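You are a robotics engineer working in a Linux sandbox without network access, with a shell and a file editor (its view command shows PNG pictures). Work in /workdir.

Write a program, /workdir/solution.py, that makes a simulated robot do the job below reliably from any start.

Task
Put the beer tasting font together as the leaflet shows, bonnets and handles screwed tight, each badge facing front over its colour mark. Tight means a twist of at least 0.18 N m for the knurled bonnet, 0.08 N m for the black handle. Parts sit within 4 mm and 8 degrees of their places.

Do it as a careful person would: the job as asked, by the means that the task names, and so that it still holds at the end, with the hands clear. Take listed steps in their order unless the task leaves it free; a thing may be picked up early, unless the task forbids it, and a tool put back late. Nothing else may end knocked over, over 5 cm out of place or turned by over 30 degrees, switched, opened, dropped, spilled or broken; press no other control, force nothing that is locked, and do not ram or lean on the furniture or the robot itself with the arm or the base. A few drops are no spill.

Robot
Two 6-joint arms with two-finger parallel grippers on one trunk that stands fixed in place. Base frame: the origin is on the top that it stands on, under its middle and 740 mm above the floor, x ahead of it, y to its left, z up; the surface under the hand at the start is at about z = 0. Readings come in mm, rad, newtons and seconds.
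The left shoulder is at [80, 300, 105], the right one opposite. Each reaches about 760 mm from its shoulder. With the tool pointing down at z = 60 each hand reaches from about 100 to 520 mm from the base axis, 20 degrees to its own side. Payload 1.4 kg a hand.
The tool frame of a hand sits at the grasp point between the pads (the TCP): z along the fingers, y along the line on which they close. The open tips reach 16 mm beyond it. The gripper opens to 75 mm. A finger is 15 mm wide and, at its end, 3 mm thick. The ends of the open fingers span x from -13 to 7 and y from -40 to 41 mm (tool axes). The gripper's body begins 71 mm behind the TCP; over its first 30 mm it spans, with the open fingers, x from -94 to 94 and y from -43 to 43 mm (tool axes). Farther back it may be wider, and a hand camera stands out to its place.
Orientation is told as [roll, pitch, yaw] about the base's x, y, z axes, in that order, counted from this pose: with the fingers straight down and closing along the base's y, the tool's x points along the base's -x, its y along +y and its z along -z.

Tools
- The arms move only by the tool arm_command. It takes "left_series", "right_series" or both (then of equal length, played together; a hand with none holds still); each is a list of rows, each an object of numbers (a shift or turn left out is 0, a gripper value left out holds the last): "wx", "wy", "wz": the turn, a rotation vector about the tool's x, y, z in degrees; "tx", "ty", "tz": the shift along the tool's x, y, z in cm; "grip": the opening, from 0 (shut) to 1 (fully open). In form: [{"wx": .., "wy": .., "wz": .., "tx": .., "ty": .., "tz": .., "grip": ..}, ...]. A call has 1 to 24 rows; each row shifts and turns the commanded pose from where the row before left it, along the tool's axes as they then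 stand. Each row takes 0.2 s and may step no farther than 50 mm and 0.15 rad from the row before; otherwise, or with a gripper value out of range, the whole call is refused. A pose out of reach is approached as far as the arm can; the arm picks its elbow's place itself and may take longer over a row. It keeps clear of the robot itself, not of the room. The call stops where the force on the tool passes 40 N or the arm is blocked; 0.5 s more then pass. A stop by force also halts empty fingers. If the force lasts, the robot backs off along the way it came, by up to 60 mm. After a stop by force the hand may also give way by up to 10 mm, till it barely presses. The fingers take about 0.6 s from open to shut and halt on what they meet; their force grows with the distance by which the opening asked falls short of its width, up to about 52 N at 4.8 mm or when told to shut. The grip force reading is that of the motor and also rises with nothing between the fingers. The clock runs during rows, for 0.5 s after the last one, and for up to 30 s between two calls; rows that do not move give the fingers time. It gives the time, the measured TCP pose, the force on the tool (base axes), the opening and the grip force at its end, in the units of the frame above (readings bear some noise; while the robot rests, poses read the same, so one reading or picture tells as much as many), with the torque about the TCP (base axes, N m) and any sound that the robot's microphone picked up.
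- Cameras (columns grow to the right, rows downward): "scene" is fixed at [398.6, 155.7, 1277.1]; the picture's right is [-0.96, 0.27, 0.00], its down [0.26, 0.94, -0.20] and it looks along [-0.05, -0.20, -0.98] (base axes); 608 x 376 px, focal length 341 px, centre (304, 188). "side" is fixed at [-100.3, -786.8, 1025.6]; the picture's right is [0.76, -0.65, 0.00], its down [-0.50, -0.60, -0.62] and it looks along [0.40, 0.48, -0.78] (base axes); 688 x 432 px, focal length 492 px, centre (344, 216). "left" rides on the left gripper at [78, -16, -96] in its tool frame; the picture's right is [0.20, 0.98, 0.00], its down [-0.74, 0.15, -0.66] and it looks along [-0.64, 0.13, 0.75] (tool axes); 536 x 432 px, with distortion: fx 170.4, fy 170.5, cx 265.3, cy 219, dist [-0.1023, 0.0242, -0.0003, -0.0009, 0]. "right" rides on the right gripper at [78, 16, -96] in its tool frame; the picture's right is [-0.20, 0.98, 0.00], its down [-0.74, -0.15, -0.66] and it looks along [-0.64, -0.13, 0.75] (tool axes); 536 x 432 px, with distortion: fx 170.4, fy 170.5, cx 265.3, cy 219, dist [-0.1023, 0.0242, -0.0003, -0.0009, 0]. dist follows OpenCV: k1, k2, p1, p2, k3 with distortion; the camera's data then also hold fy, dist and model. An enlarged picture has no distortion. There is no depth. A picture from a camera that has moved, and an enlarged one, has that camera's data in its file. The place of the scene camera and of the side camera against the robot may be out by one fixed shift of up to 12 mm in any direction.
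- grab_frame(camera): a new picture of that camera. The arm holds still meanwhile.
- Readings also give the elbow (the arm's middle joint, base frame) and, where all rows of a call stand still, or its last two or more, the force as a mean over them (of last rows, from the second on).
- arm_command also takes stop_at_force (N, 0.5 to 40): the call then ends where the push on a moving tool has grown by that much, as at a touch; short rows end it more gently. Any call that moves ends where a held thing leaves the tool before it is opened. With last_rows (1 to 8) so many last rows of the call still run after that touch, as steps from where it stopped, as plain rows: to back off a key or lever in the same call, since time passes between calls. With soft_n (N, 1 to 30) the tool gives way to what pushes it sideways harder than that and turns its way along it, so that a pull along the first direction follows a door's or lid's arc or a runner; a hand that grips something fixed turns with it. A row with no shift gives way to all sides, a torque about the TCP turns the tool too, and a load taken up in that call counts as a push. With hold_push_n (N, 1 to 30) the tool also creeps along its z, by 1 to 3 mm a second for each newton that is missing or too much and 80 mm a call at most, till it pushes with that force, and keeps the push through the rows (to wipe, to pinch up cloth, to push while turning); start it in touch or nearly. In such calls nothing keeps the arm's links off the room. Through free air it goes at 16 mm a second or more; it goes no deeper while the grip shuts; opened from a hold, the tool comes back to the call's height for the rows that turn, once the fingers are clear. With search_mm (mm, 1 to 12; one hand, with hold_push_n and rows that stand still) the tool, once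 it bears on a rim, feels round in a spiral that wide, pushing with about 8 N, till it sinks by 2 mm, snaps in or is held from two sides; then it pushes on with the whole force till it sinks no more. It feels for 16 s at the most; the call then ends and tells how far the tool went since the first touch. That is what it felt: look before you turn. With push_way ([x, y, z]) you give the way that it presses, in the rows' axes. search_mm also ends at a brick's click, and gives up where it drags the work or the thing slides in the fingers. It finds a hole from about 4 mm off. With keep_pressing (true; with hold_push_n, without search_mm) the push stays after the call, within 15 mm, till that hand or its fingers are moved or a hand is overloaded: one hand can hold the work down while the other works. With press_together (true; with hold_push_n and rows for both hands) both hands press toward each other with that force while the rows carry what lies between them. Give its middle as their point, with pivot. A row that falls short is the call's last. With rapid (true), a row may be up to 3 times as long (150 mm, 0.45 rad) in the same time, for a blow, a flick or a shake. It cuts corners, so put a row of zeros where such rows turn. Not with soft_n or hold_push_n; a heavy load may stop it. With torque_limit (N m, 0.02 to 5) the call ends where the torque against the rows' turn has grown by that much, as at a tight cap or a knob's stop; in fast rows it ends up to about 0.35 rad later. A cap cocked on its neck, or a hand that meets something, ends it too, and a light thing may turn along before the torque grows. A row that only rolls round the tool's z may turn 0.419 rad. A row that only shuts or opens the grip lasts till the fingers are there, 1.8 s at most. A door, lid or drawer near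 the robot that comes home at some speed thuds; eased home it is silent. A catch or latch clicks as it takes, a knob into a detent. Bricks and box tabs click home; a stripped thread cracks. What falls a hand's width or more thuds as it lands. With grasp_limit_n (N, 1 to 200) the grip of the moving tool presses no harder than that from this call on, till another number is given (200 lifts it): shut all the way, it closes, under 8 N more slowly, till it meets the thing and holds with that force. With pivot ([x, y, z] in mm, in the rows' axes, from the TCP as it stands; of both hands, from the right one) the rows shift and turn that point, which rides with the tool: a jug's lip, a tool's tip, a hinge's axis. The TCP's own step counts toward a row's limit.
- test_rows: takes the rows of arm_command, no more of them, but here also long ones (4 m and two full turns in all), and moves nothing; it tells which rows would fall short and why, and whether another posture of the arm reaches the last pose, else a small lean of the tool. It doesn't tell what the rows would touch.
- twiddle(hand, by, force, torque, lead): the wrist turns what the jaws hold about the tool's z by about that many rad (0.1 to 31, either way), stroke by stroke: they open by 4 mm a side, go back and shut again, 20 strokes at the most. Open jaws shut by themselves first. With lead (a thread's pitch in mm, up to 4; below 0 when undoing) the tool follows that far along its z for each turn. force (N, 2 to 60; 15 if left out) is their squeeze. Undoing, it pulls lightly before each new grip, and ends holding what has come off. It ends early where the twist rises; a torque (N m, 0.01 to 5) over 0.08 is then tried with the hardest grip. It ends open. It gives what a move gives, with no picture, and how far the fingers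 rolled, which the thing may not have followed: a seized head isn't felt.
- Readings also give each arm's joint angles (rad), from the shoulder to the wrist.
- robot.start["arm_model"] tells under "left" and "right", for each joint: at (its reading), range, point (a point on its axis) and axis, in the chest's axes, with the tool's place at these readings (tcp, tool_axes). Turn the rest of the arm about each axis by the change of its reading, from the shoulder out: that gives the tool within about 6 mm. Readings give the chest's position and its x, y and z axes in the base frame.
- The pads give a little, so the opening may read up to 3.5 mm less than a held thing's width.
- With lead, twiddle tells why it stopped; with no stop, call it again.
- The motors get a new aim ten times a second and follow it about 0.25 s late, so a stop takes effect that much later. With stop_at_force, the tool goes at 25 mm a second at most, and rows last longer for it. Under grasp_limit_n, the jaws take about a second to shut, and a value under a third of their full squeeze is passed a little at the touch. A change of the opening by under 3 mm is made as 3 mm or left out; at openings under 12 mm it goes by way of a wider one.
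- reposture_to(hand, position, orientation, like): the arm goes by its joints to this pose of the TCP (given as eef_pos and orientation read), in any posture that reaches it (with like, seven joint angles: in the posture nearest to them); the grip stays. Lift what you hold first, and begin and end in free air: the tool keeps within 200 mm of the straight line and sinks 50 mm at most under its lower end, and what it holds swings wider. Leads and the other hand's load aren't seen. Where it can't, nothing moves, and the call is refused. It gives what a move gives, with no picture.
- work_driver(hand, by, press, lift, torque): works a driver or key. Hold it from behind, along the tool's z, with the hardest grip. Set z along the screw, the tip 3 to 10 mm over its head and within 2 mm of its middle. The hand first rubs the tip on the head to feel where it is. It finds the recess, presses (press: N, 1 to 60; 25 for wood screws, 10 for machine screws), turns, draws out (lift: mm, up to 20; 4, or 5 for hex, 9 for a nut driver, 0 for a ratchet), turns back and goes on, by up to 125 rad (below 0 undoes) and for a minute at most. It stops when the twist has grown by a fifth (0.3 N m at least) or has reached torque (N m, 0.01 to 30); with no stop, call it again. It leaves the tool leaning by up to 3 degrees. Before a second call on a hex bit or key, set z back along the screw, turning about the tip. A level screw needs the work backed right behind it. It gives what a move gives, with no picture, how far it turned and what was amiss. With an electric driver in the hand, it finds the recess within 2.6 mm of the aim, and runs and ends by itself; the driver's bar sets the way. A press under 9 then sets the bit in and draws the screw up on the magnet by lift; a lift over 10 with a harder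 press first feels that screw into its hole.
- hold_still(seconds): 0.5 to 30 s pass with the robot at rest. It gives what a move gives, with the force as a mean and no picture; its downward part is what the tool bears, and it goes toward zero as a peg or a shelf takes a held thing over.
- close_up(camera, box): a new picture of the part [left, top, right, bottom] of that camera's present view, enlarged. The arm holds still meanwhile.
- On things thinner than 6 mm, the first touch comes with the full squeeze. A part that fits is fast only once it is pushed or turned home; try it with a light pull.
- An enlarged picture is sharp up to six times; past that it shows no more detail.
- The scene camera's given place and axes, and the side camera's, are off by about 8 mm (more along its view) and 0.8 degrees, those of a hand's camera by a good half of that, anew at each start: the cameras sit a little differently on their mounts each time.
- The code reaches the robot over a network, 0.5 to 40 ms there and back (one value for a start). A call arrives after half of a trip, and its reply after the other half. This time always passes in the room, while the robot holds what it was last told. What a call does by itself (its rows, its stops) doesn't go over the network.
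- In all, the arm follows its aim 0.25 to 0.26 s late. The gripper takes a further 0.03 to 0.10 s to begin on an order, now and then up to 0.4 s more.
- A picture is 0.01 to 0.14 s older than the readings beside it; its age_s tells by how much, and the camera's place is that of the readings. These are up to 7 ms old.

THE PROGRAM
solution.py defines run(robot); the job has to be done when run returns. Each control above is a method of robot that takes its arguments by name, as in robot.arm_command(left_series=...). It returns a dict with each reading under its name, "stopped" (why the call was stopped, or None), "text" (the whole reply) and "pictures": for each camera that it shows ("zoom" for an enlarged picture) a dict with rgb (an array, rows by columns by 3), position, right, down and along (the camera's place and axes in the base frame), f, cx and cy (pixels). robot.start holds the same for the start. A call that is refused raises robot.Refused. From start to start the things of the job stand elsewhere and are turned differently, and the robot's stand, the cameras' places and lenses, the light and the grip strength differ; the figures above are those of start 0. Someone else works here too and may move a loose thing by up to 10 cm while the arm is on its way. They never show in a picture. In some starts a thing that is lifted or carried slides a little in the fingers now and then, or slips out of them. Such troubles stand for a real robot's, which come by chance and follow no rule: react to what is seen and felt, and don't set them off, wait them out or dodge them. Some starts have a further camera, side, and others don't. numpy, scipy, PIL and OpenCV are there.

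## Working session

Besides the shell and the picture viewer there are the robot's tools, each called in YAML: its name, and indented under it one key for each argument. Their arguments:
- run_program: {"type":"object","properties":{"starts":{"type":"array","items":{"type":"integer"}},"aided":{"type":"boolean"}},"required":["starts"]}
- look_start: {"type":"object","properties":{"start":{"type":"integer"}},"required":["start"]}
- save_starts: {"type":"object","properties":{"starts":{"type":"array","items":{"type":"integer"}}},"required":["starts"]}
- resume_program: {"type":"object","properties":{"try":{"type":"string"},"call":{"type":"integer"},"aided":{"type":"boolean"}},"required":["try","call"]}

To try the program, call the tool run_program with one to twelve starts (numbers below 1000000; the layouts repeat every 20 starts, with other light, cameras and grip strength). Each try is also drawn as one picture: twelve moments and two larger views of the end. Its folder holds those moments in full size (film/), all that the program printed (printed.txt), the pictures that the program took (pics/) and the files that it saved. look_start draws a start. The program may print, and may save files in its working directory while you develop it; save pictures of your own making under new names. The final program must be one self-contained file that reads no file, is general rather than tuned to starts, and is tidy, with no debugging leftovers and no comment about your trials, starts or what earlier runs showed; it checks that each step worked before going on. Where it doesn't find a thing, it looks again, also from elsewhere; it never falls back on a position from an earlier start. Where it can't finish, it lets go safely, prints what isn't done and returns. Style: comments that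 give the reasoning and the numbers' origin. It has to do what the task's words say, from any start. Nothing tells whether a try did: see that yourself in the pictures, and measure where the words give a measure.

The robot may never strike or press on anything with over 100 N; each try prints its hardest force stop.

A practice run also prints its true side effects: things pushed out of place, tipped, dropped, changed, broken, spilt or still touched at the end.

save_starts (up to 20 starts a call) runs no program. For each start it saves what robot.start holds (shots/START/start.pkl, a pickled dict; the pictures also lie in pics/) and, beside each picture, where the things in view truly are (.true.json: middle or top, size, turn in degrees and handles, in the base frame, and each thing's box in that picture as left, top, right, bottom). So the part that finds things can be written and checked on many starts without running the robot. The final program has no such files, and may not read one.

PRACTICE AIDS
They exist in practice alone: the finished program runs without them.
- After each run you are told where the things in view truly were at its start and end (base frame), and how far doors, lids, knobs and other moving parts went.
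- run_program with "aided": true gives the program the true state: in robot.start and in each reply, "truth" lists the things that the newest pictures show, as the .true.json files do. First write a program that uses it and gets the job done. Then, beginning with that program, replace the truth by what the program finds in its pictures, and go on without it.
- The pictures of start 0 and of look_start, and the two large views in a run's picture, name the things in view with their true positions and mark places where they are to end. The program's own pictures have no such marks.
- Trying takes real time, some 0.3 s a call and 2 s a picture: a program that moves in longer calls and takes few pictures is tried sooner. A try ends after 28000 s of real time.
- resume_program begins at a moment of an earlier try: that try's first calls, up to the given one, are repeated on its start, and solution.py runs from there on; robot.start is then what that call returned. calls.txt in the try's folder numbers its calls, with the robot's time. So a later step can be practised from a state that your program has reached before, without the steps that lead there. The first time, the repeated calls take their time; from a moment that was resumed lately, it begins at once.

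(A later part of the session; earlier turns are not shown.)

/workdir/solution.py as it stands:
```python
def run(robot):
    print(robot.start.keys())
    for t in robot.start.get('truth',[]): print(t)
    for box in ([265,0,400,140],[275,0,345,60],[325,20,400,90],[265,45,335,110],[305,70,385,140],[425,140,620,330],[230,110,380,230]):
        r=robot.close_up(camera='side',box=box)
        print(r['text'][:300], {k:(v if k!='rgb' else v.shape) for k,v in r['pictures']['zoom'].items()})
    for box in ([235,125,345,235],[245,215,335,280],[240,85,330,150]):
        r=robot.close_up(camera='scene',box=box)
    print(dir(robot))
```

View /workdir/pics/m1.png

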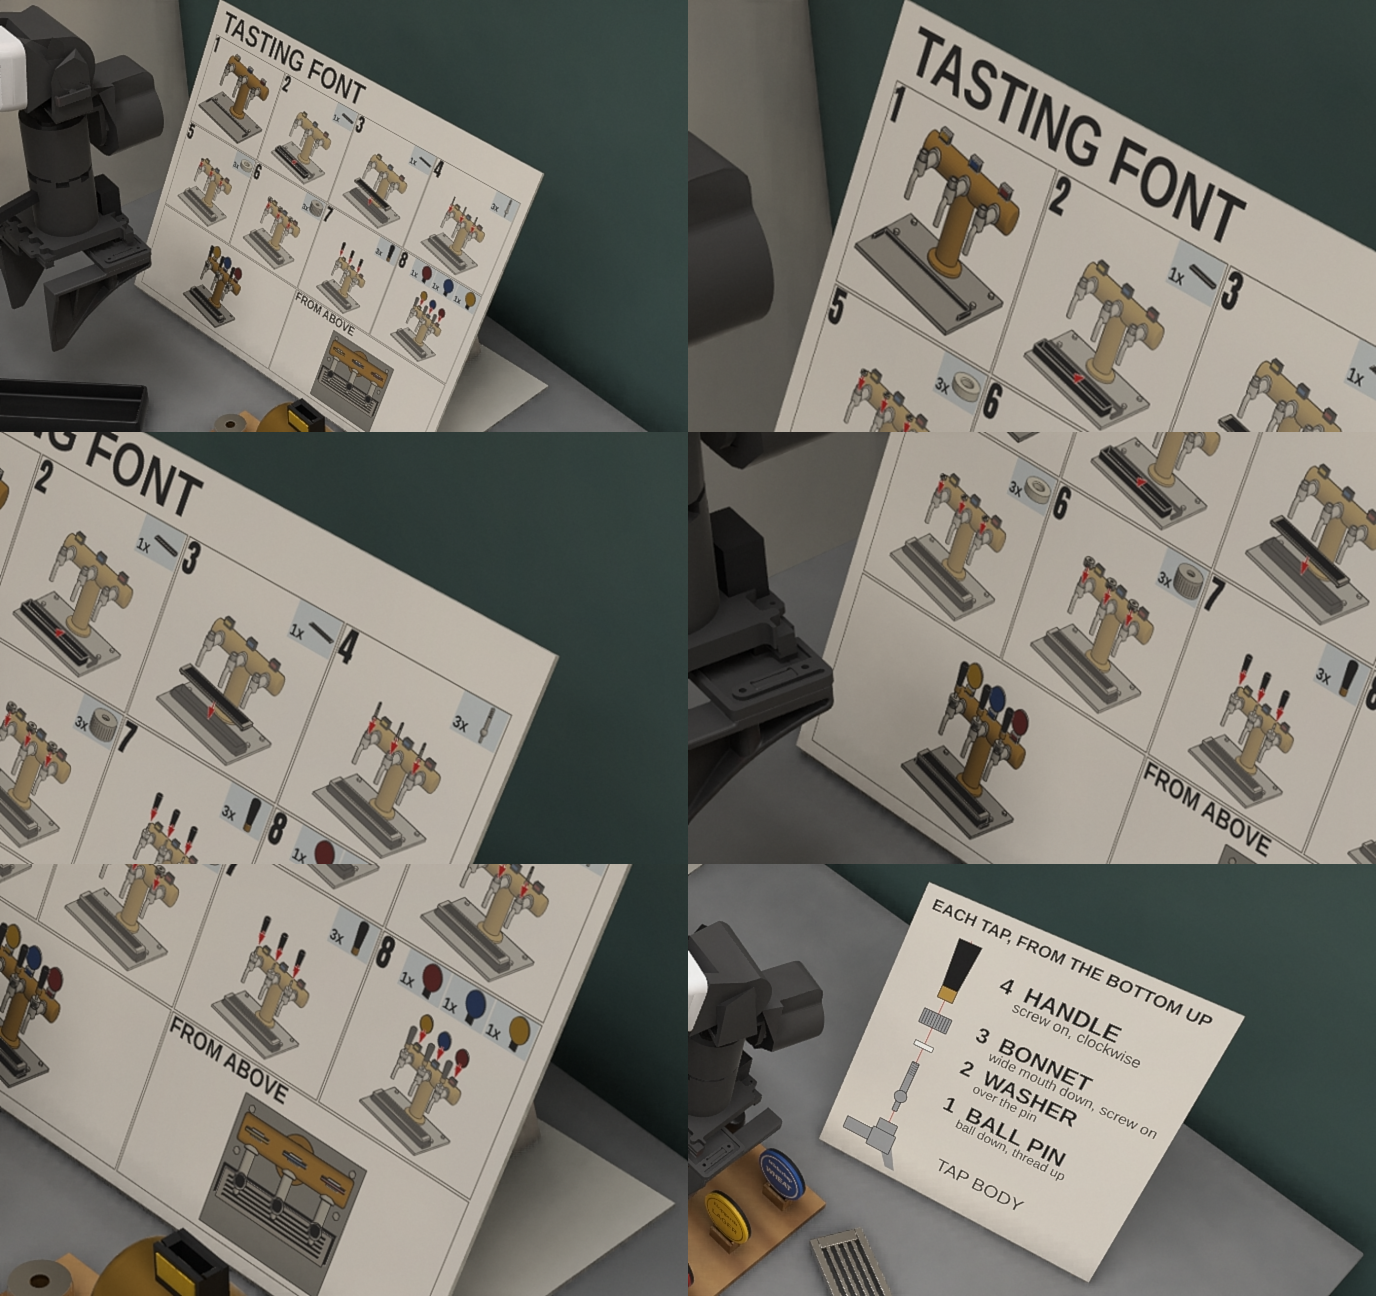

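View /workdir/pics/m2.png

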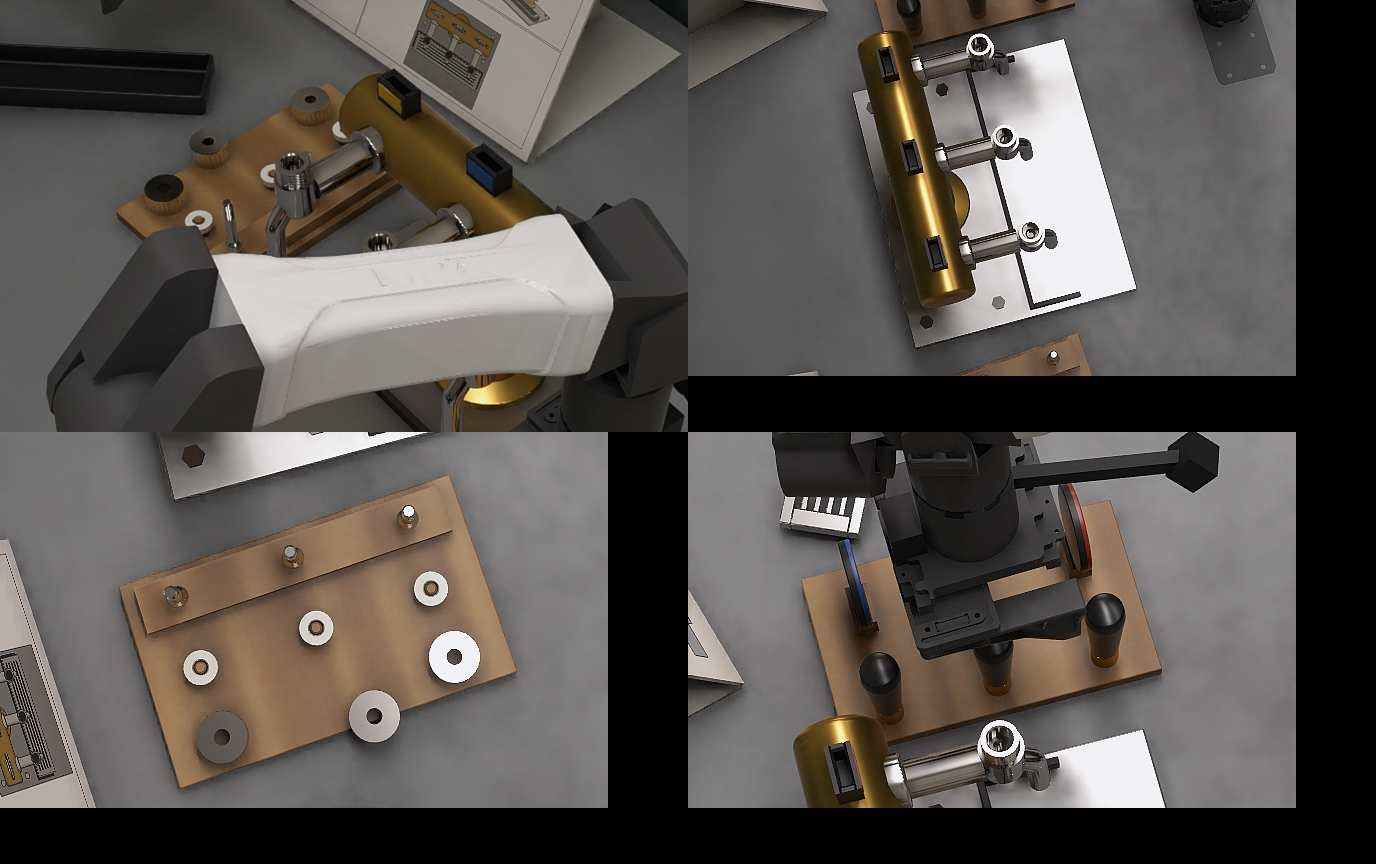

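View /workdir/runs/002_start0/film.png

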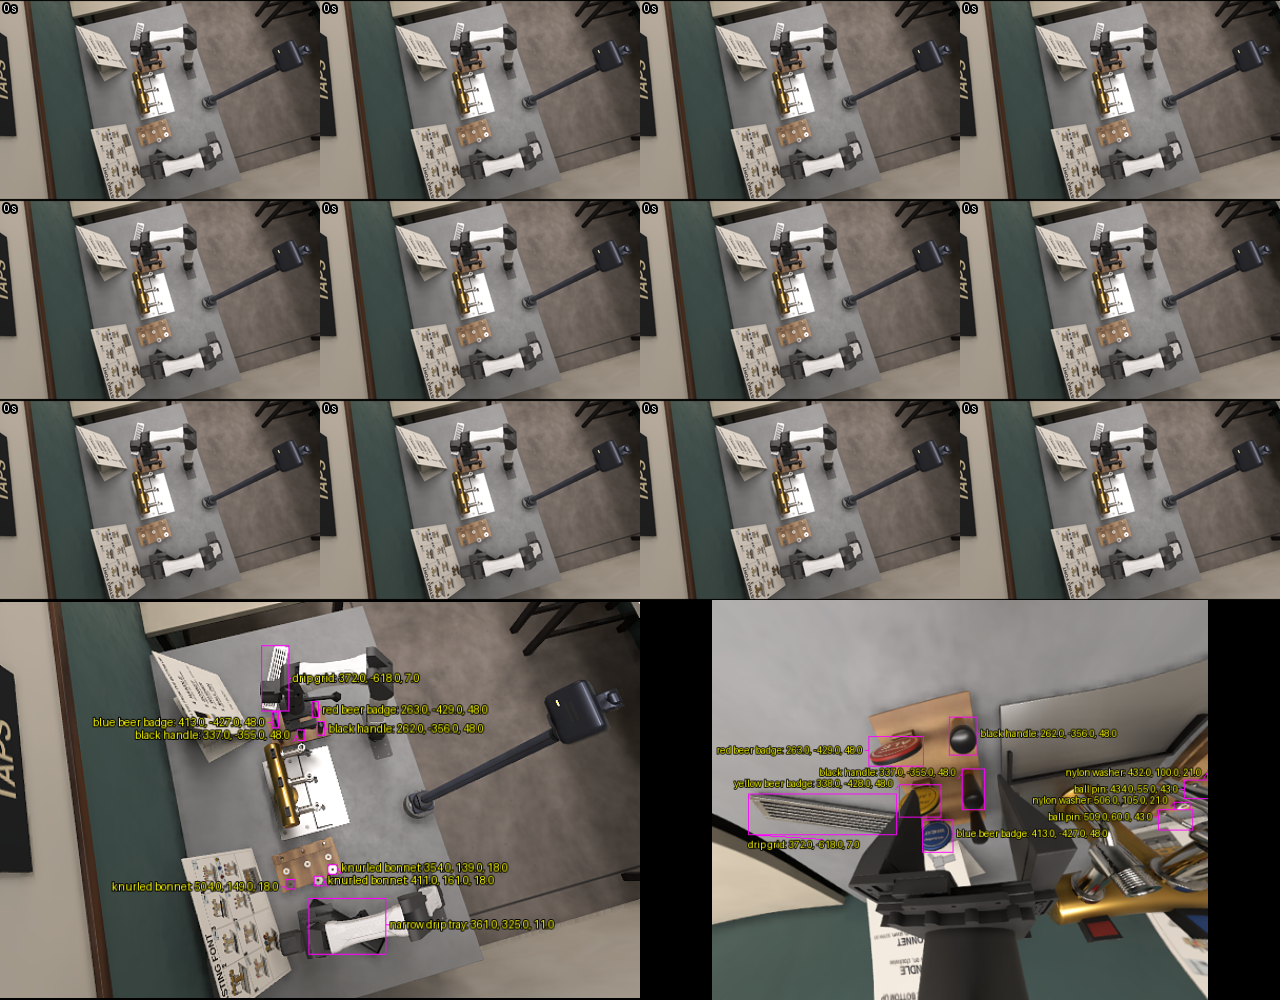

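```bash
cd /workdir; python3 - <<'E'
import pickle, json
for i in range(20):
    T={}
    for c in ['scene','side','left','right']:
        try:
            for t in json.load(open(f'shots/{i}/pics/000_{c}.true.json'))['things']:
                T[(t['name'],tuple(t['centre']))]=t
        except FileNotFoundError: pass
    s=pickle.load(open(f'shots/{i}/start.pkl','rb'))
    print('---',i,len(T), s['left_eef_pos'], s['right_eef_pos'], list(s['pictures']), s['pictures']['scene']['position'], s['pictures']['scene']['f'], s['chest position'])
    from collections import defaultdict
    D=defaultdict(list)
    for k in sorted(T): t=T[k]; D[t['name'].split()[-1] if 'badge' not in t['name'] else t['name'][0]].append(f"{int(t['centre'][0])},{int(t['centre'][1])},{int(t['centre'][2])}/{int(t['yaw'])}"+(f"/T{t['tilt']}" if t['tilt'] else ''))
    print(' ; '.join(k+': '+' '.join(v) for k,v in D.items() if k not in ('washer',)))
E
```

```text
--- 0 16 [397.5, 296.5, 120.9] [291.1, -374.5, 126.1] ['scene', 'right', 'left', 'side'] [ 398.6  155.7 1277.1] 341.3 [-0.1, 0.1, 104.9]
pin: 359,50,43/-86 434,55,43/-86 509,60,43/-86 ; handle: 262,-356,48/-89 337,-355,48/-89 ; b: 413,-427,48/-89 ; grid: 372,-618,7/-114 ; bonnet: 354,139,18/-86 411,161,18/-167 504,149,18/-86 ; tray: 361,325,11/136 ; r: 263,-429,48/-89 ; y: 338,-428,48/-89
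--- 1 16 [396.7, 296.6, 120.6] [291.6, -374.9, 126.0] ['scene', 'right', 'left', 'side'] [-113.8 -504.1 1483.8] 516.5 [0.1, -0.1, 104.8]
pin: 278,51,43/-81 352,64,43/-81 426,76,43/-81 ; handle: 270,-337,48/-100 344,-350,48/-100 ; b: 405,-435,48/-100 ; grid: 340,-567,7/17 ; bonnet: 263,139,18/-81 337,170,18/17 411,164,18/-81 ; tray: 319,300,11/175 ; r: 257,-409,48/-100 ; y: 331,-422,48/-100
--- 2 16 [396.5, 296.7, 120.6] [212.4, -521.5, 125.3] ['scene', 'right', 'left', 'side'] [ 214.1  218.7 1201.9] 412.8 [0.1, 0.2, 105.0]
pin: 336,-47,43/-95 410,-54,43/-95 485,-60,43/-95 ; handle: 192,-441,48/-103 265,-457,48/-103 ; b: 323,-545,48/-103 ; grid: 314,-663,7/5 ; bonnet: 343,42,18/-95 434,40,18/-158 493,29,18/-95 ; tray: 336,164,11/10 ; r: 176,-512,48/-103 ; y: 250,-528,48/-103
--- 3 16 [397.9, 296.4, 108.2] [291.1, -374.3, 125.7] ['scene', 'right', 'left', 'side'] [-82.8   1.1 608.4] 239.0 [-0.0, -0.1, 105.0]
pin: 303,84,43/-91 378,83,43/-91 453,82,43/-91 ; handle: 289,-340,48/-96 363,-348,48/-96 ; b: 429,-429,48/-96 ; grid: 329,-616,7/-144 ; bonnet: 304,173,18/-91 379,172,18/-91 454,171,18/-91 ; tray: 304,276,11/5 ; r: 280,-413,48/-96 ; y: 355,-421,48/-96
--- 4 16 [399.0, 296.2, 113.3] [289.6, -374.0, 127.0] ['scene', 'right', 'left', 'side'] [  39.    -6.1 1227.6] 436.0 [0.0, 0.1, 105.1]
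pin: 342,102,43/-98 416,92,43/-98 491,82,43/-98 ; handle: 265,-314,12/82/T87 315,-336,21/-92/T87 ; b: 403,-420,48/-89 ; grid: 401,-526,7/172 ; bonnet: 354,190,18/-98 428,180,18/-98 503,170,18/-98 ; tray: 264,306,11/180 ; r: 253,-422,48/-89 ; y: 328,-421,48/-89
--- 5 16 [398.4, 296.9, 106.9] [291.3, -374.6, 125.7] ['scene', 'right', 'left', 'side'] [  65.7   44.6 1267.4] 444.6 [-0.1, -0.0, 105.0]
pin: 308,48,43/-91 383,47,43/-91 458,45,43/-91 ; handle: 291,-371,22/-69/T86 380,-355,48/-90 ; b: 455,-428,48/-90 ; grid: 342,-616,7/131 ; bonnet: 310,137,18/-91 385,136,18/-91 460,134,18/-91 ; tray: 303,310,11/59 ; r: 305,-428,48/-90 ; y: 380,-428,48/-90
--- 6 16 [396.6, 297.1, 121.4] [289.2, -374.3, 127.1] ['scene', 'right', 'left', 'side'] [ 397.5  160.4 1264.8] 334.8 [0.0, 0.0, 105.0]
pin: 268,95,43/-87 342,99,43/-87 417,103,43/-87 ; handle: 240,-297,48/-93 296,-293,21/-143/T87 390,-304,48/-93 ; b: 386,-377,48/-93 ; grid: 265,-467,7/180 ; bonnet: 263,184,18/-87 338,188,18/-87 413,192,18/-87 ; tray: 266,360,11/37 ; r: 237,-370,48/-93 ; y: 312,-374,48/-93
--- 7 16 [396.6, 296.6, 120.1] [291.3, -374.6, 126.0] ['scene', 'right', 'left', 'side'] [ 557.4  119.6 1251.4] 371.1 [-0.0, -0.1, 104.9]
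pin: 257,115,43/-97 331,106,43/-97 406,97,43/-97 ; handle: 204,-289,12/-28/T86 336,-298,48/-95 ; b: 404,-378,48/-95 ; grid: 391,-616,7/-98 ; bonnet: 268,203,18/-97 342,194,18/-97 417,185,18/-97 ; tray: 324,298,11/7 ; r: 254,-364,48/-95 ; y: 329,-371,48/-95
--- 8 16 [397.6, 296.6, 116.9] [397.0, -297.1, 122.1] ['scene', 'right', 'left', 'side'] [-75.7  -5.3 615.7] 310.8 [-0.0, -0.1, 105.0]
pin: 255,157,43/-81 329,169,43/-81 403,181,43/-81 ; handle: 333,-245,48/-89 425,-247,22/-116/T86 ; b: 483,-316,48/-89 ; grid: 361,-504,7/151 ; bonnet: 241,245,18/-81 315,257,18/-81 378,270,18/-114 ; tray: 271,387,11/16 ; r: 333,-318,48/-89 ; y: 408,-317,48/-89
--- 9 16 [397.2, 296.6, 120.6] [290.4, -373.9, 125.9] ['scene', 'right', 'left', 'side'] [ 654.5 -209.  1255.3] 509.8 [0.1, -0.0, 105.1]
pin: 274,59,43/-91 349,57,43/-91 424,56,43/-91 ; handle: 363,-373,48/-91 438,-374,48/-91 ; b: 512,-448,48/-91 ; grid: 232,-554,7/-169 ; bonnet: 276,148,18/-91 351,146,18/-91 444,161,18/19 ; tray: 359,349,11/8 ; r: 362,-446,48/-91 ; y: 437,-447,48/-91
--- 10 16 [397.0, 296.7, 119.8] [292.7, -375.1, 125.8] ['scene', 'right', 'left', 'side'] [-80.7 -14.6 611.7] 288.4 [0.0, -0.0, 104.9]
pin: 301,118,43/-88 376,121,43/-88 451,123,43/-88 ; handle: 240,-306,48/-89 315,-305,48/-89 ; b: 391,-377,48/-89 ; grid: 360,-538,7/176 ; bonnet: 299,207,18/-88 358,227,18/3 448,212,18/-88 ; tray: 318,346,11/169 ; r: 241,-379,48/-89 ; y: 316,-378,48/-89
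--- 11 16 [396.9, 296.9, 125.2] [396.2, -296.6, 127.6] ['scene', 'right', 'left', 'side'] [-77.1 -10.6 614.7] 271.7 [-0.1, -0.0, 105.1]
pin: 242,177,43/-74 314,199,43/-74 385,220,43/-74 ; handle: 204,-251,48/-91 279,-253,48/-91 ; b: 352,-327,48/-91 ; grid: 247,-489,7/139 ; bonnet: 213,278,18/-118 288,284,18/-74 360,305,18/-74 ; tray: 270,418,11/-11 ; r: 203,-324,48/-91 ; y: 277,-326,48/-91
--- 12 16 [395.5, 296.5, 120.8] [290.8, -374.3, 126.1] ['scene', 'right', 'left', 'side'] [  47.8  -42.2 1225.4] 503.3 [0.1, -0.0, 105.1]
pin: 281,54,43/-92 356,51,43/-92 431,48,43/-92 ; handle: 303,-323,22/3/T86 383,-339,48/-90 ; b: 457,-412,48/-90 ; grid: 280,-543,7/-3 ; bonnet: 285,143,18/-92 360,140,18/-92 434,137,18/-92 ; tray: 358,243,11/-177 ; r: 307,-411,48/-90 ; y: 382,-412,48/-90
--- 13 16 [397.2, 296.8, 116.8] [396.7, -296.5, 121.7] ['scene', 'right', 'left', 'side'] [-236.1  124.8 1547.5] 516.5 [0.0, 0.1, 104.9]
pin: 188,182,43/-101 262,167,43/-101 335,152,43/-101 ; handle: 319,-249,48/-94 384,-221,12/85/T86 ; b: 463,-333,48/-94 ; grid: 384,-499,7/-177 ; bonnet: 206,269,18/-101 279,255,18/-101 353,240,18/-101 ; tray: 265,435,11/-21 ; r: 314,-322,48/-94 ; y: 388,-327,48/-94
--- 14 16 [396.4, 296.6, 120.5] [291.5, -374.8, 125.9] ['scene', 'right', 'left', 'side'] [ 274.6   95.8 1282.5] 398.7 [-0.1, 0.1, 105.1]
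pin: 338,43,43/-90 413,43,43/-90 488,43,43/-90 ; handle: 219,-381,12/-158/T86 401,-344,48/-90 ; b: 476,-418,48/-90 ; grid: 371,-605,7/-170 ; bonnet: 338,132,18/-90 413,132,18/-90 488,132,18/-90 ; tray: 406,352,11/41 ; r: 326,-417,48/-90 ; y: 401,-417,48/-90
--- 15 16 [396.8, 296.3, 116.8] [395.5, -296.8, 122.7] ['scene', 'right', 'left', 'side'] [  37.9   44.1 1244.8] 516.5 [-0.0, 0.0, 105.0]
pin: 305,194,43/-88 380,196,43/-88 455,199,43/-88 ; handle: 305,-205,48/-90 362,-183,22/47/T107 ; b: 455,-278,48/-90 ; grid: 375,-438,7/149 ; bonnet: 302,283,18/-88 377,285,18/-88 452,288,18/-88 ; tray: 405,455,11/-148 ; r: 305,-278,48/-90 ; y: 380,-278,48/-90
--- 16 16 [397.4, 296.8, 117.2] [395.7, -297.3, 122.7] ['scene', 'right', 'left', 'side'] [-73.9  -4.  617.6] 294.6 [-0.2, 0.1, 104.8]
pin: 279,139,43/-83 353,149,43/-83 428,158,43/-83 ; handle: 218,-247,48/-98 292,-258,48/-98 ; b: 356,-341,48/-98 ; grid: 268,-433,7/-1 ; bonnet: 268,228,18/-83 342,237,18/-83 417,247,18/-83 ; tray: 346,384,11/-164 ; r: 207,-319,48/-98 ; y: 282,-330,48/-98
--- 17 16 [397.0, 296.6, 122.2] [292.1, -374.9, 125.6] ['scene', 'right', 'left', 'side'] [-73.  -23.7 622.4] 240.6 [0.1, 0.0, 105.0]
pin: 284,46,43/-91 359,45,43/-91 434,44,43/-91 ; handle: 284,-339,22/-138/T87 345,-327,21/-149/T93 ; b: 420,-418,48/-88 ; grid: 284,-538,7/2 ; bonnet: 286,151,18/-53 360,134,18/-91 435,133,18/-91 ; tray: 259,275,11/168 ; r: 270,-422,48/-88 ; y: 345,-420,48/-88
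--- 18 16 [398.7, 297.0, 115.5] [398.1, -299.1, 130.4] ['scene', 'right', 'left', 'side'] [  42.2 -494.2 1530.5] 516.5 [-0.1, 0.2, 105.0]
pin: 161,152,43/-105 234,133,43/-105 306,114,43/-105 ; handle: 251,-312,48/-92 339,-299,21/48/T85 ; b: 398,-391,48/-92 ; grid: 272,-523,7/-10 ; bonnet: 184,238,18/-105 271,219,18/157 329,200,18/-105 ; tray: 276,374,11/-172 ; r: 248,-385,48/-92 ; y: 323,-388,48/-92
--- 19 16 [397.2, 296.1, 122.8] [304.2, -296.4, 125.9] ['scene', 'right', 'left', 'side'] [ -60.8  -29.7 1248.7] 516.5 [-0.1, -0.0, 105.0]
pin: 240,120,43/-100 314,107,43/-100 387,94,43/-100 ; handle: 293,-345,48/-73 364,-322,48/-73 ; b: 458,-369,48/-73 ; grid: 404,-564,7/-161 ; bonnet: 255,208,18/-100 329,195,18/-100 403,182,18/-100 ; tray: 308,321,11/-14 ; r: 314,-415,48/-73 ; y: 386,-392,48/-73
```

```bash
mkdir -p /workdir/dev; cd /workdir; cat > dev/util.py <<'E'
import json, numpy as np, cv2, glob, os
from PIL import Image
def load(path):
    path=path.replace('.png','').replace('.json','')
    c=json.load(open(path+'.json'))
    for k in ('position','right','down','along'): c[k]=np.array(c[k],float)
    c['rgb']=np.array(Image.open(path+'.png').convert('RGB'))
    return c
def ray(c,u,v):
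    if 'dist' in c and c['dist'] is not None:
        K=np.array([[c['f'],0,c['cx']],[0,c.get('fy',c['f']),c['cy']],[0,0,1]])
        x,y=cv2.undistortPointsIter(np.array([[[u,v]]],float),K,np.array(c['dist'],float),None,None,(3,50,1e-9))[0,0]
    else: x,y=(u-c['cx'])/c['f'],(v-c['cy'])/c.get('fy',c['f'])
    d=c['right']*x+c['down']*y+c['along']; return d/np.linalg.norm(d)
def tri(obs):
    A=np.zeros((3,3));b=np.zeros(3)
    for c,u,v in obs:
        d=ray(c,u,v);M=np.eye(3)-np.outer(d,d);A+=M;b+=M@c['position']
    p=np.linalg.solve(A,b)
    return p,[np.linalg.norm(np.cross(p-c['position'],ray(c,u,v))) for c,u,v in obs]
def onz(c,u,v,z):
    d=ray(c,u,v);return c['position']+d*(z-c['position'][2])/d[2]
def montage(files,out,cols=3,scale=1.0,label=True):
    ims=[(Image.open(f).convert('RGB') if isinstance(f,str) else Image.fromarray(f)) for f in files]
    w=int(max(i.width for i in ims)*scale);h=int(max(i.height for i in ims)*scale)
    W=Image.new('RGB',(w*cols,h*((len(ims)+cols-1)//cols)))
    from PIL import ImageDraw
    for k,i in enumerate(ims):
        if scale!=1: i=i.resize((int(i.width*scale),int(i.height*scale)),Image.LANCZOS)
        if label and isinstance(files[k],str): ImageDraw.Draw(i).text((2,2),os.path.basename(files[k]),fill=(255,255,0))
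        W.paste(i,((k%cols)*w,(k//cols)*h))
    W.save(out)
E
python3 - <<'E'
import sys; sys.path.insert(0,'dev')
from util import *
np.set_printoptions(precision=1,suppress=True)
a=load('runs/002_start0/pics/007_zoom');b=load('runs/002_start0/pics/008_zoom')
print('tap L',tri([(a,293,160),(b,344,232)]))
print('tap M',tri([(a,379,240),(b,317,136)]))
print('sock L',tri([(a,400,85),(b,247,253)]))
print('sock M',tri([(a,490,158),(b,222,158)]))
for p in [(164,92),(376,40),(448,288),(228,347),(346,306),(392,295)]: print(onz(b,*p,5))
E
```

```text
tap L (array([352.5, -49.9, 192.8]), [np.float64(2.7603608311398538), np.float64(2.7603608311398573)])
tap M (array([ 351.5, -146.6,  194.4]), [np.float64(1.3841043021910606), np.float64(1.3841043021911539)])
sock L (array([444.6, -51.6, 207.2]), [np.float64(1.808448014824273), np.float64(1.8084480148242565)])
sock M (array([ 444.8, -146.1,  208.1]), [np.float64(1.8890306315636056), np.float64(1.8890306315635712)])
[ 496.4 -295.     5. ]
[ 246.8 -291.1    5. ]
[248.    6.9   5. ]
[497.1   5.4   5. ]
[361.4  -3.7   5. ]
[309.5  -2.    5. ]
```

```bash
cd /workdir; cat > dev/base.py <<'E'
import math, time, json, pickle, os
import numpy as np, cv2
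from scipy.spatial.transform import Rotation as Rot
np.set_printoptions(precision=2,suppress=True,linewidth=200)
R0=np.diag([-1.,1.,-1.])
def pose(R,p):
    T=np.eye(4);T[:3,:3]=R;T[:3,3]=p;return T
def inv(T):
    return pose(T[:3,:3].T,-T[:3,:3].T@T[:3,3])
def rz(a): return Rot.from_rotvec([0,0,a]).as_matrix()
def ry(a): return Rot.from_rotvec([0,a,0]).as_matrix()
def rx(a): return Rot.from_rotvec([a,0,0]).as_matrix()
def tool(p,az=0,tilt=0,roll=0):
    return pose(rz(math.radians(az))@ry(-math.radians(tilt))@R0@rz(math.radians(roll)),p)
def read(r,h):
    return pose(Rot.from_euler('xyz',r[h+'_orientation']).as_matrix()@R0,r[h+'_eef_pos'])
def rv(R): return Rot.from_matrix(R).as_rotvec()
def rows_to(A,B,step=30,turn=0.12):
    d=B[:3,3]-A[:3,3];w=rv(A[:3,:3].T@B[:3,:3])
    n=max(1,int(math.ceil(max(np.linalg.norm(d)/step,np.linalg.norm(w)/turn))))
    out=[];R=A[:3,:3]
    for i in range(n):
        t=R.T@d/n/10;a=np.degrees(w/n)
        out.append(dict(tx=t[0],ty=t[1],tz=t[2],wx=a[0],wy=a[1],wz=a[2]))
        R=R@Rot.from_rotvec(w/n).as_matrix()
    return [{k:float(v) for k,v in o.items()} for o in out]
E
cat > dev/e1.py <<'E'
def run(robot):
    print(os.getcwd(), os.path.exists('/workdir/dev'))
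    def show(r,h):
        print(r['clock'],h,r[h+'_eef_pos'],r[h+'_orientation'],r[h+'_force'],r[h+'_wrist_torque'],r[h+'_joint angles'],r['stopped'],list(r.get('pictures',{})))
    show(robot.start,'left')
    for i in range(3):
        t=time.time();r=robot.arm_command(left_series=[{}]*2);show(r,'left');print(time.time()-t)
    print(r['text'])
    print(robot.test_rows(left_series=[dict(tz=-20)])['text'])
    print(robot.test_rows(left_series=[dict(tx=5)])['text'])
    for i in range(3):
        r=robot.arm_command(left_series=[dict(tx=2)]*2);show(r,'left')
        r=robot.arm_command(left_series=[dict(tx=-2)]*2);show(r,'left')
    r=robot.arm_command(left_series=[dict(tx=2)]*4);show(r,'left')
    for i in range(8):
        r=robot.arm_command(left_series=[dict(ty=0.1)]);show(r,'left')
    for i in range(8):
        r=robot.arm_command(left_series=[dict(ty=-0.1)]);show(r,'left')
    for i in range(8):
        r=robot.arm_command(left_series=[dict(tz=-0.1)]);show(r,'left')
    for i in range(12):
        r=robot.arm_command(left_series=[dict(tz=0.1)]);show(r,'left')
    r=robot.hold_still(seconds=3);show(r,'left')
    t=time.time();r=robot.grab_frame(camera='left');print(time.time()-t,r['text'],r.keys(),len(r['truth']))
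    r=robot.close_up(camera='scene',box=[262,105,310,135]);print(r['truth'])
E
cat dev/base.py dev/e1.py > solution.py
```

```text
(no output)
```

run_program:
  starts: [0]
  aided: true

```text
start 0: the program ran to its end; ended at 39 s after 51 calls; force stops 0; side effects: none; picture: runs/003_start0/film.png
truly, at the start (base frame, mm): ball pin middle [359.0, 50.0, 43.0], turned -86.0 degrees; nylon washer middle [357.0, 95.0, 21.0], turned -86.0 degrees; yellow beer badge middle [338.0, -428.0, 48.0], turned -89.0 degrees; ball pin middle [434.0, 55.0, 43.0], turned -86.0 degrees; nylon washer middle [432.0, 100.0, 21.0], turned -86.0 degrees; blue beer badge middle [413.0, -427.0, 48.0], turned -89.0 degrees; ball pin middle [509.0, 60.0, 43.0], turned -86.0 degrees; nylon washer middle [506.0, 105.0, 21.0], turned -86.0 degrees; red beer badge middle [263.0, -429.0, 48.0], turned -89.0 degrees; narrow drip tray middle [361.0, 325.0, 11.0], turned 136.0 degrees; drip grid middle [372.0, -618.0, 7.0], turned -114.0 degrees; knurled bonnet middle [354.0, 139.0, 18.0], turned -86.0 degrees; black handle middle [262.0, -356.0, 48.0], turned -89.0 degrees; knurled bonnet middle [411.0, 161.0, 18.0], turned -167.0 degrees; black handle middle [337.0, -355.0, 48.0], turned -89.0 degrees; knurled bonnet middle [504.0, 149.0, 18.0], turned -86.0 degrees
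truly, at the end (base frame, mm): ball pin middle [359.0, 50.0, 43.0], turned -86.0 degrees; nylon washer middle [357.0, 95.0, 21.0], turned -86.0 degrees; yellow beer badge middle [338.0, -428.0, 48.0], turned -89.0 degrees; ball pin middle [434.0, 55.0, 43.0], turned -86.0 degrees; nylon washer middle [432.0, 100.0, 21.0], turned -86.0 degrees; blue beer badge middle [413.0, -427.0, 48.0], turned -89.0 degrees; ball pin middle [509.0, 60.0, 43.0], turned -86.0 degrees; nylon washer middle [506.0, 105.0, 21.0], turned -86.0 degrees; red beer badge middle [263.0, -429.0, 48.0], turned -89.0 degrees; narrow drip tray middle [361.0, 325.0, 11.0], turned 136.0 degrees; drip grid middle [372.0, -618.0, 7.0], turned -114.0 degrees; knurled bonnet middle [354.0, 139.0, 18.0], turned -86.0 degrees; black handle middle [262.0, -356.0, 48.0], turned -89.0 degrees; knurled bonnet middle [411.0, 161.0, 18.0], turned -167.0 degrees; black handle middle [337.0, -355.0, 48.0], turned -89.0 degrees; knurled bonnet middle [504.0, 149.0, 18.0], turned -86.0 degrees
0, 1.719, 1.311, 1.566, 0.007] None []
39.3 left [318.0, 297.3, 119.1] [-0.005, 0.012, 0.0] [0.5, 0.2, 0.4] [0.04, 0.02, -0.01] [0.007, 0.126, 0.0, 1.719, 1.311, 1.566, 0.007] None []
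1.0610554218292236 taken dict_keys(['stopped', 'text', 'taken', 'truth', 'pictures']) 16
[{'name': 'ball pin', 'centre': [359.0, 50.0, 43.0], 'size': [14.0, 14.0, 66.0], 'yaw': -86.0, 'tilt': 0, 'foot_top_z': [10.0, 76.0]}, {'name': 'nylon washer', 'centre': [357.0, 95.0, 21.0], 'size': [21.0, 21.0, 5.0], 'yaw': -86.0, 'tilt': 0, 'foot_top_z': [18.0, 23.0]}, {'name': 'yellow beer badge', 'centre': [338.0, -428.0, 48.0], 'size': [58.0, 8.0, 76.0], 'yaw': -89.0, 'tilt': 0, 'foot_top_z': [10.0, 86.0]}, {'name': 'ball pin', 'centre': [434.0, 55.0, 43.0], 'size': [14.0, 14.0, 66.0], 'yaw': -86.0, 'tilt': 0, 'foot_top_z': [10.0, 76.0]}, {'name': 'nylon washer', 'centre': [432.0, 100.0, 21.0], 'size': [21.0, 21.0, 5.0], 'yaw': -86.0, 'tilt': 0, 'foot_top_z': [18.0, 23.0]}, {'name': 'blue beer badge', 'centre': [413.0, -427.0, 48.0], 'size': [58.0, 8.0, 76.0], 'yaw': -89.0, 'tilt': 0, 'foot_top_z': [10.0, 86.0]}, {'name': 'ball pin', 'centre': [509.0, 60.0, 43.0], 'size': [14.0, 14.0, 66.0], 'yaw': -86.0, 'tilt': 0, 'foot_top_z': [10.0, 76.0]}, {'name': 'nylon washer', 'centre': [506.0, 105.0, 21.0], 'size': [21.0, 21.0, 5.0], 'yaw': -86.0, 'tilt': 0, 'foot_top_z': [18.0, 23.0]}, {'name': 'red beer badge', 'centre': [263.0, -429.0, 48.0], 'size': [58.0, 8.0, 76.0], 'yaw': -89.0, 'tilt': 0, 'foot_top_z': [10.0, 86.0]}, {'name': 'narrow drip tray', 'centre': [361.0, 325.0, 11.0], 'size': [270.0, 56.0, 22.0], 'yaw': 136.0, 'tilt': 0, 'foot_top_z': [0.0, 22.0]}, {'name': 'drip grid', 'centre': [372.0, -618.0, 7.0], 'size': [270.0, 56.0, 14.0], 'yaw': -114.0, 'tilt': 0, 'foot_top_z': [0.0, 14.0]}, {'name': 'knurled bonnet', 'centre': [354.0, 139.0, 18.0], 'size': [31.0, 31.0, 16.0], 'yaw': -86.0, 'tilt': 0, 'foot_top_z': [10.0, 26.0]}, {'name': 'black handle', 'centre': [262.0, -356.0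, 48.0], 'size': [27.0, 27.0, 75.0], 'yaw': -89.0, 'tilt': 0, 'foot_top_z': [10.0, 85.0]}, {'name': 'knurled bonnet', 'centre': [411.0, 161.0, 18.0], 'size': [31.0, 31.0, 16.0], 'yaw': -167.0, 'tilt': 0, 'foot_top_z': [10.0, 26.0]}, {'name': 'black handle', 'centre': [337.0, -355.0, 48.0], 'size': [27.0, 27.0, 75.0], 'yaw': -89.0, 'tilt': 0, 'foot_top_z': [10.0, 85.0]}, {'name': 'knurled bonnet', 'centre': [504.0, 149.0, 18.0], 'size': [31.0, 31.0, 16.0], 'yaw': -86.0, 'tilt': 0, 'foot_top_z': [10.0, 26.0]}]
```

```bash
cd /workdir; cut -c1-330 runs/003_start0/printed.txt | head -90
```

```text
/workdir/runs/003_start0 True
0.0 left [397.5, 296.5, 120.9] [-0.003, 0.012, 0.0] [-0.2, 0.7, -0.8] [0.01, 0.02, 0.03] [0.007, 0.442, 0.0, 1.302, 1.408, 1.566, 0.007] None ['scene', 'right', 'left', 'side']
1.0 left [397.5, 296.3, 120.9] [-0.005, 0.012, 0.0] [-0.8, -0.2, -0.9] [0.01, 0.01, 0.03] [0.007, 0.442, 0.0, 1.304, 1.408, 1.566, 0.007] None []
1.4762399196624756
1.9 left [397.5, 296.3, 120.9] [-0.005, 0.012, 0.0] [-1.3, 0.0, -0.1] [0.01, 0.0, -0.01] [0.007, 0.442, 0.0, 1.304, 1.408, 1.566, 0.007] None []
1.2762229442596436
2.8 left [397.5, 296.3, 120.9] [-0.005, 0.012, 0.0] [0.1, -0.1, 0.8] [-0.02, 0.01, 0.03] [0.007, 0.442, 0.0, 1.304, 1.408, 1.566, 0.007] None []
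1.2458057403564453
clock: 2.8
left_eef_pos: [397.5, 296.3, 120.9]
left_orientation: [-0.005, 0.012, 0.0]
left_force: [0.1, -0.1, 0.8]
left_mean force: [-0.28, -0.11, 0.17]
left_wrist_torque: [-0.02, 0.01, 0.03]
left_gripper_width: 75.1
left_grip_force: 0.0
left_joint angles: [0.007, 0.442, 0.0, 1.304, 1.408, 1.566, 0.007]
left_elbow: [193.0, 299.0, 344.0]
right_eef_pos: [291.2, -374.3, 126.1]
right_orientation: [0.004, 0.016, -0.002]
right_force: [0.6, 0.3, -0.2]
right_mean force: [0.13, 0.07, -0.01]
right_wrist_torque: [-0.02, 0.01, 0.0]
right_gripper_width: 75.1
right_grip_force: 0.0
right_joint angles: [-0.264, 0.063, 0.0, 1.759, 1.335, 1.571, -0.264]
right_elbow: [94.9, -309.9, 368.8]
left joints allow a turn about the tool's z of: [2.094, -2.094]
chest position: [-0.1, 0.1, 104.9]
chest axes: [[1.0, 0.0, 0.0], [0.0, 1.0, 0.0], [0.0, 0.0, 1.0]]
left hand would fall short: row 1 (row 1: joint 4 at its end (1 is at the shoulder); short by 171.0 mm and 0.0 rad; no clear posture reaches the last pose from here)
every row is in reach
3.8 left [359.8, 296.9, 119.5] [-0.005, 0.018, 0.0] [5.6, 0.2, 2.2] [0.01, 0.08, -0.02] [0.007, 0.291, 0.0, 1.517, 1.351, 1.566, 0.005] None []
4.7 left [396.6, 296.1, 120.2] [-0.006, 0.007, -0.002] [-5.0, -0.8, -2.7] [-0.02, -0.05, 0.03] [0.009, 0.433, 0.0, 1.316, 1.4, 1.566, 0.007] None []
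5.6 left [358.8, 297.3, 120.1] [-0.005, 0.016, 0.0] [4.9, 0.3, 2.5] [0.0, 0.04, 0.05] [0.005, 0.286, 0.0, 1.52, 1.353, 1.566, 0.005] None []
6.5 left [394.0, 297.4, 120.1] [-0.005, 0.005, 0.0] [-5.3, -0.5, -2.5] [-0.02, -0.03, 0.05] [0.005, 0.421, 0.0, 1.335, 1.393, 1.566, 0.005] None []
7.5 left [357.9, 297.7, 120.3] [-0.005, 0.016, 0.0] [5.1, -0.3, 2.2] [0.04, 0.04, 0.0] [0.005, 0.283, 0.0, 1.524, 1.351, 1.566, 0.005] None []
8.4 left [395.6, 297.2, 119.9] [-0.005, 0.007, 0.0] [-6.0, -1.2, -3.2] [0.0, -0.07, 0.02] [0.005, 0.429, 0.0, 1.323, 1.398, 1.566, 0.005] None []
9.7 left [318.4, 296.1, 120.6] [-0.005, 0.016, 0.0] [7.1, 1.1, 2.3] [-0.03, 0.07, -0.05] [0.01, 0.131, 0.0, 1.707, 1.321, 1.566, 0.01] None []
10.4 left [318.1, 297.4, 120.7] [-0.005, 0.019, 0.002] [2.5, 0.5, 1.4] [0.0, 0.03, 0.0] [0.005, 0.131, 0.0, 1.707, 1.323, 1.566, 0.009] None []
11.2 left [318.1, 297.6, 120.6] [-0.005, 0.019, 0.002] [2.0, -0.3, 0.2] [0.02, 0.05, 0.03] [0.005, 0.131, 0.0, 1.707, 1.323, 1.566, 0.007] None []
11.9 left [318.3, 298.9, 120.8] [-0.004, 0.019, 0.0] [0.1, -1.1, 0.4] [0.02, 0.02, 0.04] [0.002, 0.131, 0.0, 1.707, 1.323, 1.567, 0.0] None []
12.6 left [317.9, 300.1, 120.8] [-0.004, 0.019, 0.0] [0.0, -0.2, -0.6] [-0.03, -0.02, 0.0] [-0.002, 0.131, 0.0, 1.705, 1.325, 1.567, -0.002] None []
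13.3 left [318.1, 301.0, 121.1] [-0.004, 0.019, 0.0] [-0.8, -0.7, -1.5] [0.0, -0.02, 0.02] [-0.005, 0.131, 0.0, 1.705, 1.325, 1.567, -0.005] None []
14.1 left [318.3, 302.1, 120.9] [-0.004, 0.017, 0.0] [0.2, -0.4, -0.5] [0.02, -0.01, -0.01] [-0.009, 0.131, 0.0, 1.705, 1.323, 1.567, -0.009] None []
14.8 left [318.1, 303.0, 120.7] [-0.004, 0.017, 0.0] [0.4, -0.6, -0.3] [0.0, -0.01, 0.02] [-0.012, 0.131, 0.0, 1.705, 1.323, 1.567, -0.012] None []
15.5 left [318.1, 304.6, 121.4] [-0.004, 0.016, 0.002] [1.6, 0.5, 0.8] [0.03, 0.02, -0.01] [-0.017, 0.129, 0.0, 1.705, 1.323, 1.567, -0.016] None []
16.2 left [318.0, 304.2, 121.4] [-0.004, 0.017, 0.0] [0.6, -0.6, 0.4] [0.0, 0.07, 0.0] [-0.016, 0.129, 0.0, 1.705, 1.323, 1.567, -0.016] None []
17.0 left [318.0, 303.3, 121.0] [-0.004, 0.017, -0.002] [1.3, -0.3, 0.7] [0.02, 0.03, 0.0] [-0.014, 0.129, 0.0, 1.705, 1.323, 1.567, -0.014] None []
17.7 left [318.0, 302.3, 120.4] [-0.005, 0.017, 0.0] [-0.5, 1.9, -1.1] [-0.03, -0.03, -0.05] [-0.01, 0.129, 0.0, 1.709, 1.321, 1.567, -0.01] None []
18.4 left [318.0, 302.3, 120.4] [-0.005, 0.017, 0.0] [0.7, 0.4, -0.2] [-0.02, -0.02, -0.04] [-0.01, 0.129, 0.0, 1.709, 1.321, 1.567, -0.01] None []
19.1 left [317.9, 301.0, 120.4] [-0.005, 0.017, 0.0] [0.4, 0.3, 0.3] [0.0, 0.01, -0.01] [-0.005, 0.129, 0.0, 1.709, 1.321, 1.567, -0.007] None []
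19.9 left [317.8, 299.9, 120.8] [-0.005, 0.017, -0.002] [0.2, 1.5, -0.4] [0.01, 0.03, 0.01] [-0.002, 0.129, 0.0, 1.709, 1.321, 1.566, -0.002] None []
20.6 left [317.6, 298.5, 121.0] [-0.005, 0.016, -0.002] [0.8, 0.0, -0.1] [0.01, 0.0, -0.03] [0.002, 0.127, 0.0, 1.709, 1.323, 1.566, 0.002] None []
21.3 left [317.7, 298.4, 120.9] [-0.005, 0.016, -0.002] [2.0, 0.1, -0.1] [0.04, 0.0, -0.03] [0.002, 0.127, 0.0, 1.709, 1.321, 1.566, 0.002] None []
22.0 left [317.4, 298.4, 121.1] [-0.005, 0.017, -0.002] [1.7, 1.0, -0.6] [-0.02, -0.02, 0.01] [0.003, 0.126, 0.0, 1.709, 1.323, 1.566, 0.002] None []
22.8 left [317.5, 298.4, 121.1] [-0.005, 0.017, -0.002] [0.9, 0.8, 0.1] [0.0, 0.0, -0.05] [0.003, 0.127, 0.0, 1.709, 1.323, 1.566, 0.002] None []
23.5 left [317.1, 298.3, 122.2] [-0.005, 0.019, -0.002] [-3.4, 0.9, -3.3] [0.0, -0.05, -0.07] [0.003, 0.127, 0.0, 1.705, 1.328, 1.566, 0.003] None []
24.2 left [317.3, 297.0, 123.2] [-0.005, 0.017, 0.0] [-3.9, 0.0, -3.3] [-0.02, 0.0, 0.0] [0.007, 0.127, 0.0, 1.7, 1.332, 1.566, 0.007] None []
24.9 left [316.8, 296.6, 123.7] [-0.005, 0.019, -0.002] [-0.6, 0.4, -1.4] [0.0, -0.01, 0.01] [0.009, 0.126, 0.0, 1.7, 1.335, 1.566, 0.007] None []
25.6 left [317.7, 297.0, 125.9] [-0.005, 0.016, 0.0] [-0.3, 0.2, -1.7] [0.0, -0.02, 0.0] [0.009, 0.126, 0.0, 1.689, 1.34, 1.566, 0.007] None []
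26.4 left [317.2, 296.7, 127.0] [-0.005, 0.017, -0.002] [4.6, 0.5, 0.6] [0.01, 0.02, -0.05] [0.009, 0.126, 0.0, 1.688, 1.346, 1.566, 0.007] None []
27.1 left [317.4, 296.9, 128.5] [-0.005, 0.017, 0.0] [-1.1, 0.5, -1.5] [0.0, 0.02, -0.01] [0.007, 0.126, 0.0, 1.682, 1.351, 1.566, 0.007] None []
27.8 left [317.6, 297.0, 128.5] [-0.005, 0.016, 0.0] [0.4, -0.4, 0.1] [0.01, 0.01, 0.02] [0.007, 0.126, 0.0, 1.682, 1.349, 1.566, 0.007] None []
28.5 left [317.6, 298.2, 127.4] [-0.005, 0.014, 0.003] [6.5, -0.8, 2.1] [0.02, 0.06, 0.01] [0.003, 0.124, 0.0, 1.686, 1.344, 1.566, 0.007] None []
29.3 left [317.2, 298.1, 126.5] [-0.005, 0.018, 0.002] [-3.4, -0.1, 0.3] [-0.02, -0.01, 0.07] [0.003, 0.126, 0.0, 1.689, 1.344, 1.566, 0.005] None []
30.0 left [318.0, 297.0, 126.3] [-0.005, 0.014, -0.002] [0.7, -0.2, 0.9] [0.02, 0.0, 0.02] [0.007, 0.126, 0.0, 1.689, 1.34, 1.566, 0.007] None []
30.7 left [318.0, 297.0, 124.9] [-0.005, 0.014, 0.0] [0.3, -0.3, 1.1] [-0.04, 0.03, -0.01] [0.007, 0.126, 0.0, 1.695, 1.335, 1.566, 0.007] None []
31.4 left [317.9, 296.9, 123.8] [-0.005, 0.012, 0.0] [1.7, 0.1, 1.8] [0.0, 0.05, 0.01] [0.007, 0.126, 0.0, 1.7, 1.33, 1.566, 0.007] None []
32.2 left [318.1, 297.3, 123.4] [-0.005, 0.012, 0.0] [2.3, 0.0, 3.1] [-0.04, 0.05, 0.03] [0.005, 0.126, 0.0, 1.702, 1.326, 1.566, 0.007] None []
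32.9 left [318.3, 297.0, 122.2] [-0.005, 0.012, -0.002] [0.7, 0.9, 0.1] [0.0, 0.03, -0.04] [0.007, 0.126, 0.0, 1.707, 1.321, 1.566, 0.007] None []
33.6 left [318.3, 297.0, 122.2] [-0.005, 0.012, -0.002] [0.8, -0.4, 0.8] [-0.01, 0.01, 0.02] [0.007, 0.126, 0.0, 1.707, 1.321, 1.566, 0.007] None []
34.3 left [318.3, 297.1, 121.1] [-0.005, 0.012, 0.0] [-0.2, -0.2, 2.1] [0.01, 0.04, -0.02] [0.007, 0.126, 0.0, 1.71, 1.318, 1.566, 0.007] None []
35.1 left [318.2, 296.9, 120.0] [-0.005, 0.012, 0.0] [1.2, 0.1, 2.4] [-0.01, 0.03, 0.0] [0.007, 0.126, 0.0, 1.714, 1.314, 1.566, 0.007] None []
35.8 left [318.1, 297.3, 119.2] [-0.005, 0.012, 0.0] [1.8, -0.4, 1.2] [-0.01, 0.03, 0.01] [0.007, 0.126, 0.0, 1.719, 1.311, 1.566, 0.007] None []
39.3 left [318.0, 297.3, 119.1] [-0.005, 0.012, 0.0] [0.5, 0.2, 0.4] [0.04, 0.02, -0.01] [0.007, 0.126, 0.0, 1.719, 1.311, 1.566, 0.007] None []
1.0610554218292236 taken dict_keys(['stopped', 'text', 'taken', 'truth', 'pictures']) 16
[{'name': 'ball pin', 'centre': [359.0, 50.0, 43.0], 'size': [14.0, 14.0, 66.0], 'yaw': -86.0, 'tilt': 0, 'foot_top_z': [10.0, 76.0]}, {'name': 'nylon washer', 'centre': [357.0, 95.0, 21.0], 'size': [21.0, 21.0, 5.0], 'yaw': -86.0, 'tilt': 0, 'foot_top_z': [18.0, 23.0]}, {'name': 'yellow beer badge', 'centre': [338.0, -428.0, 48
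```

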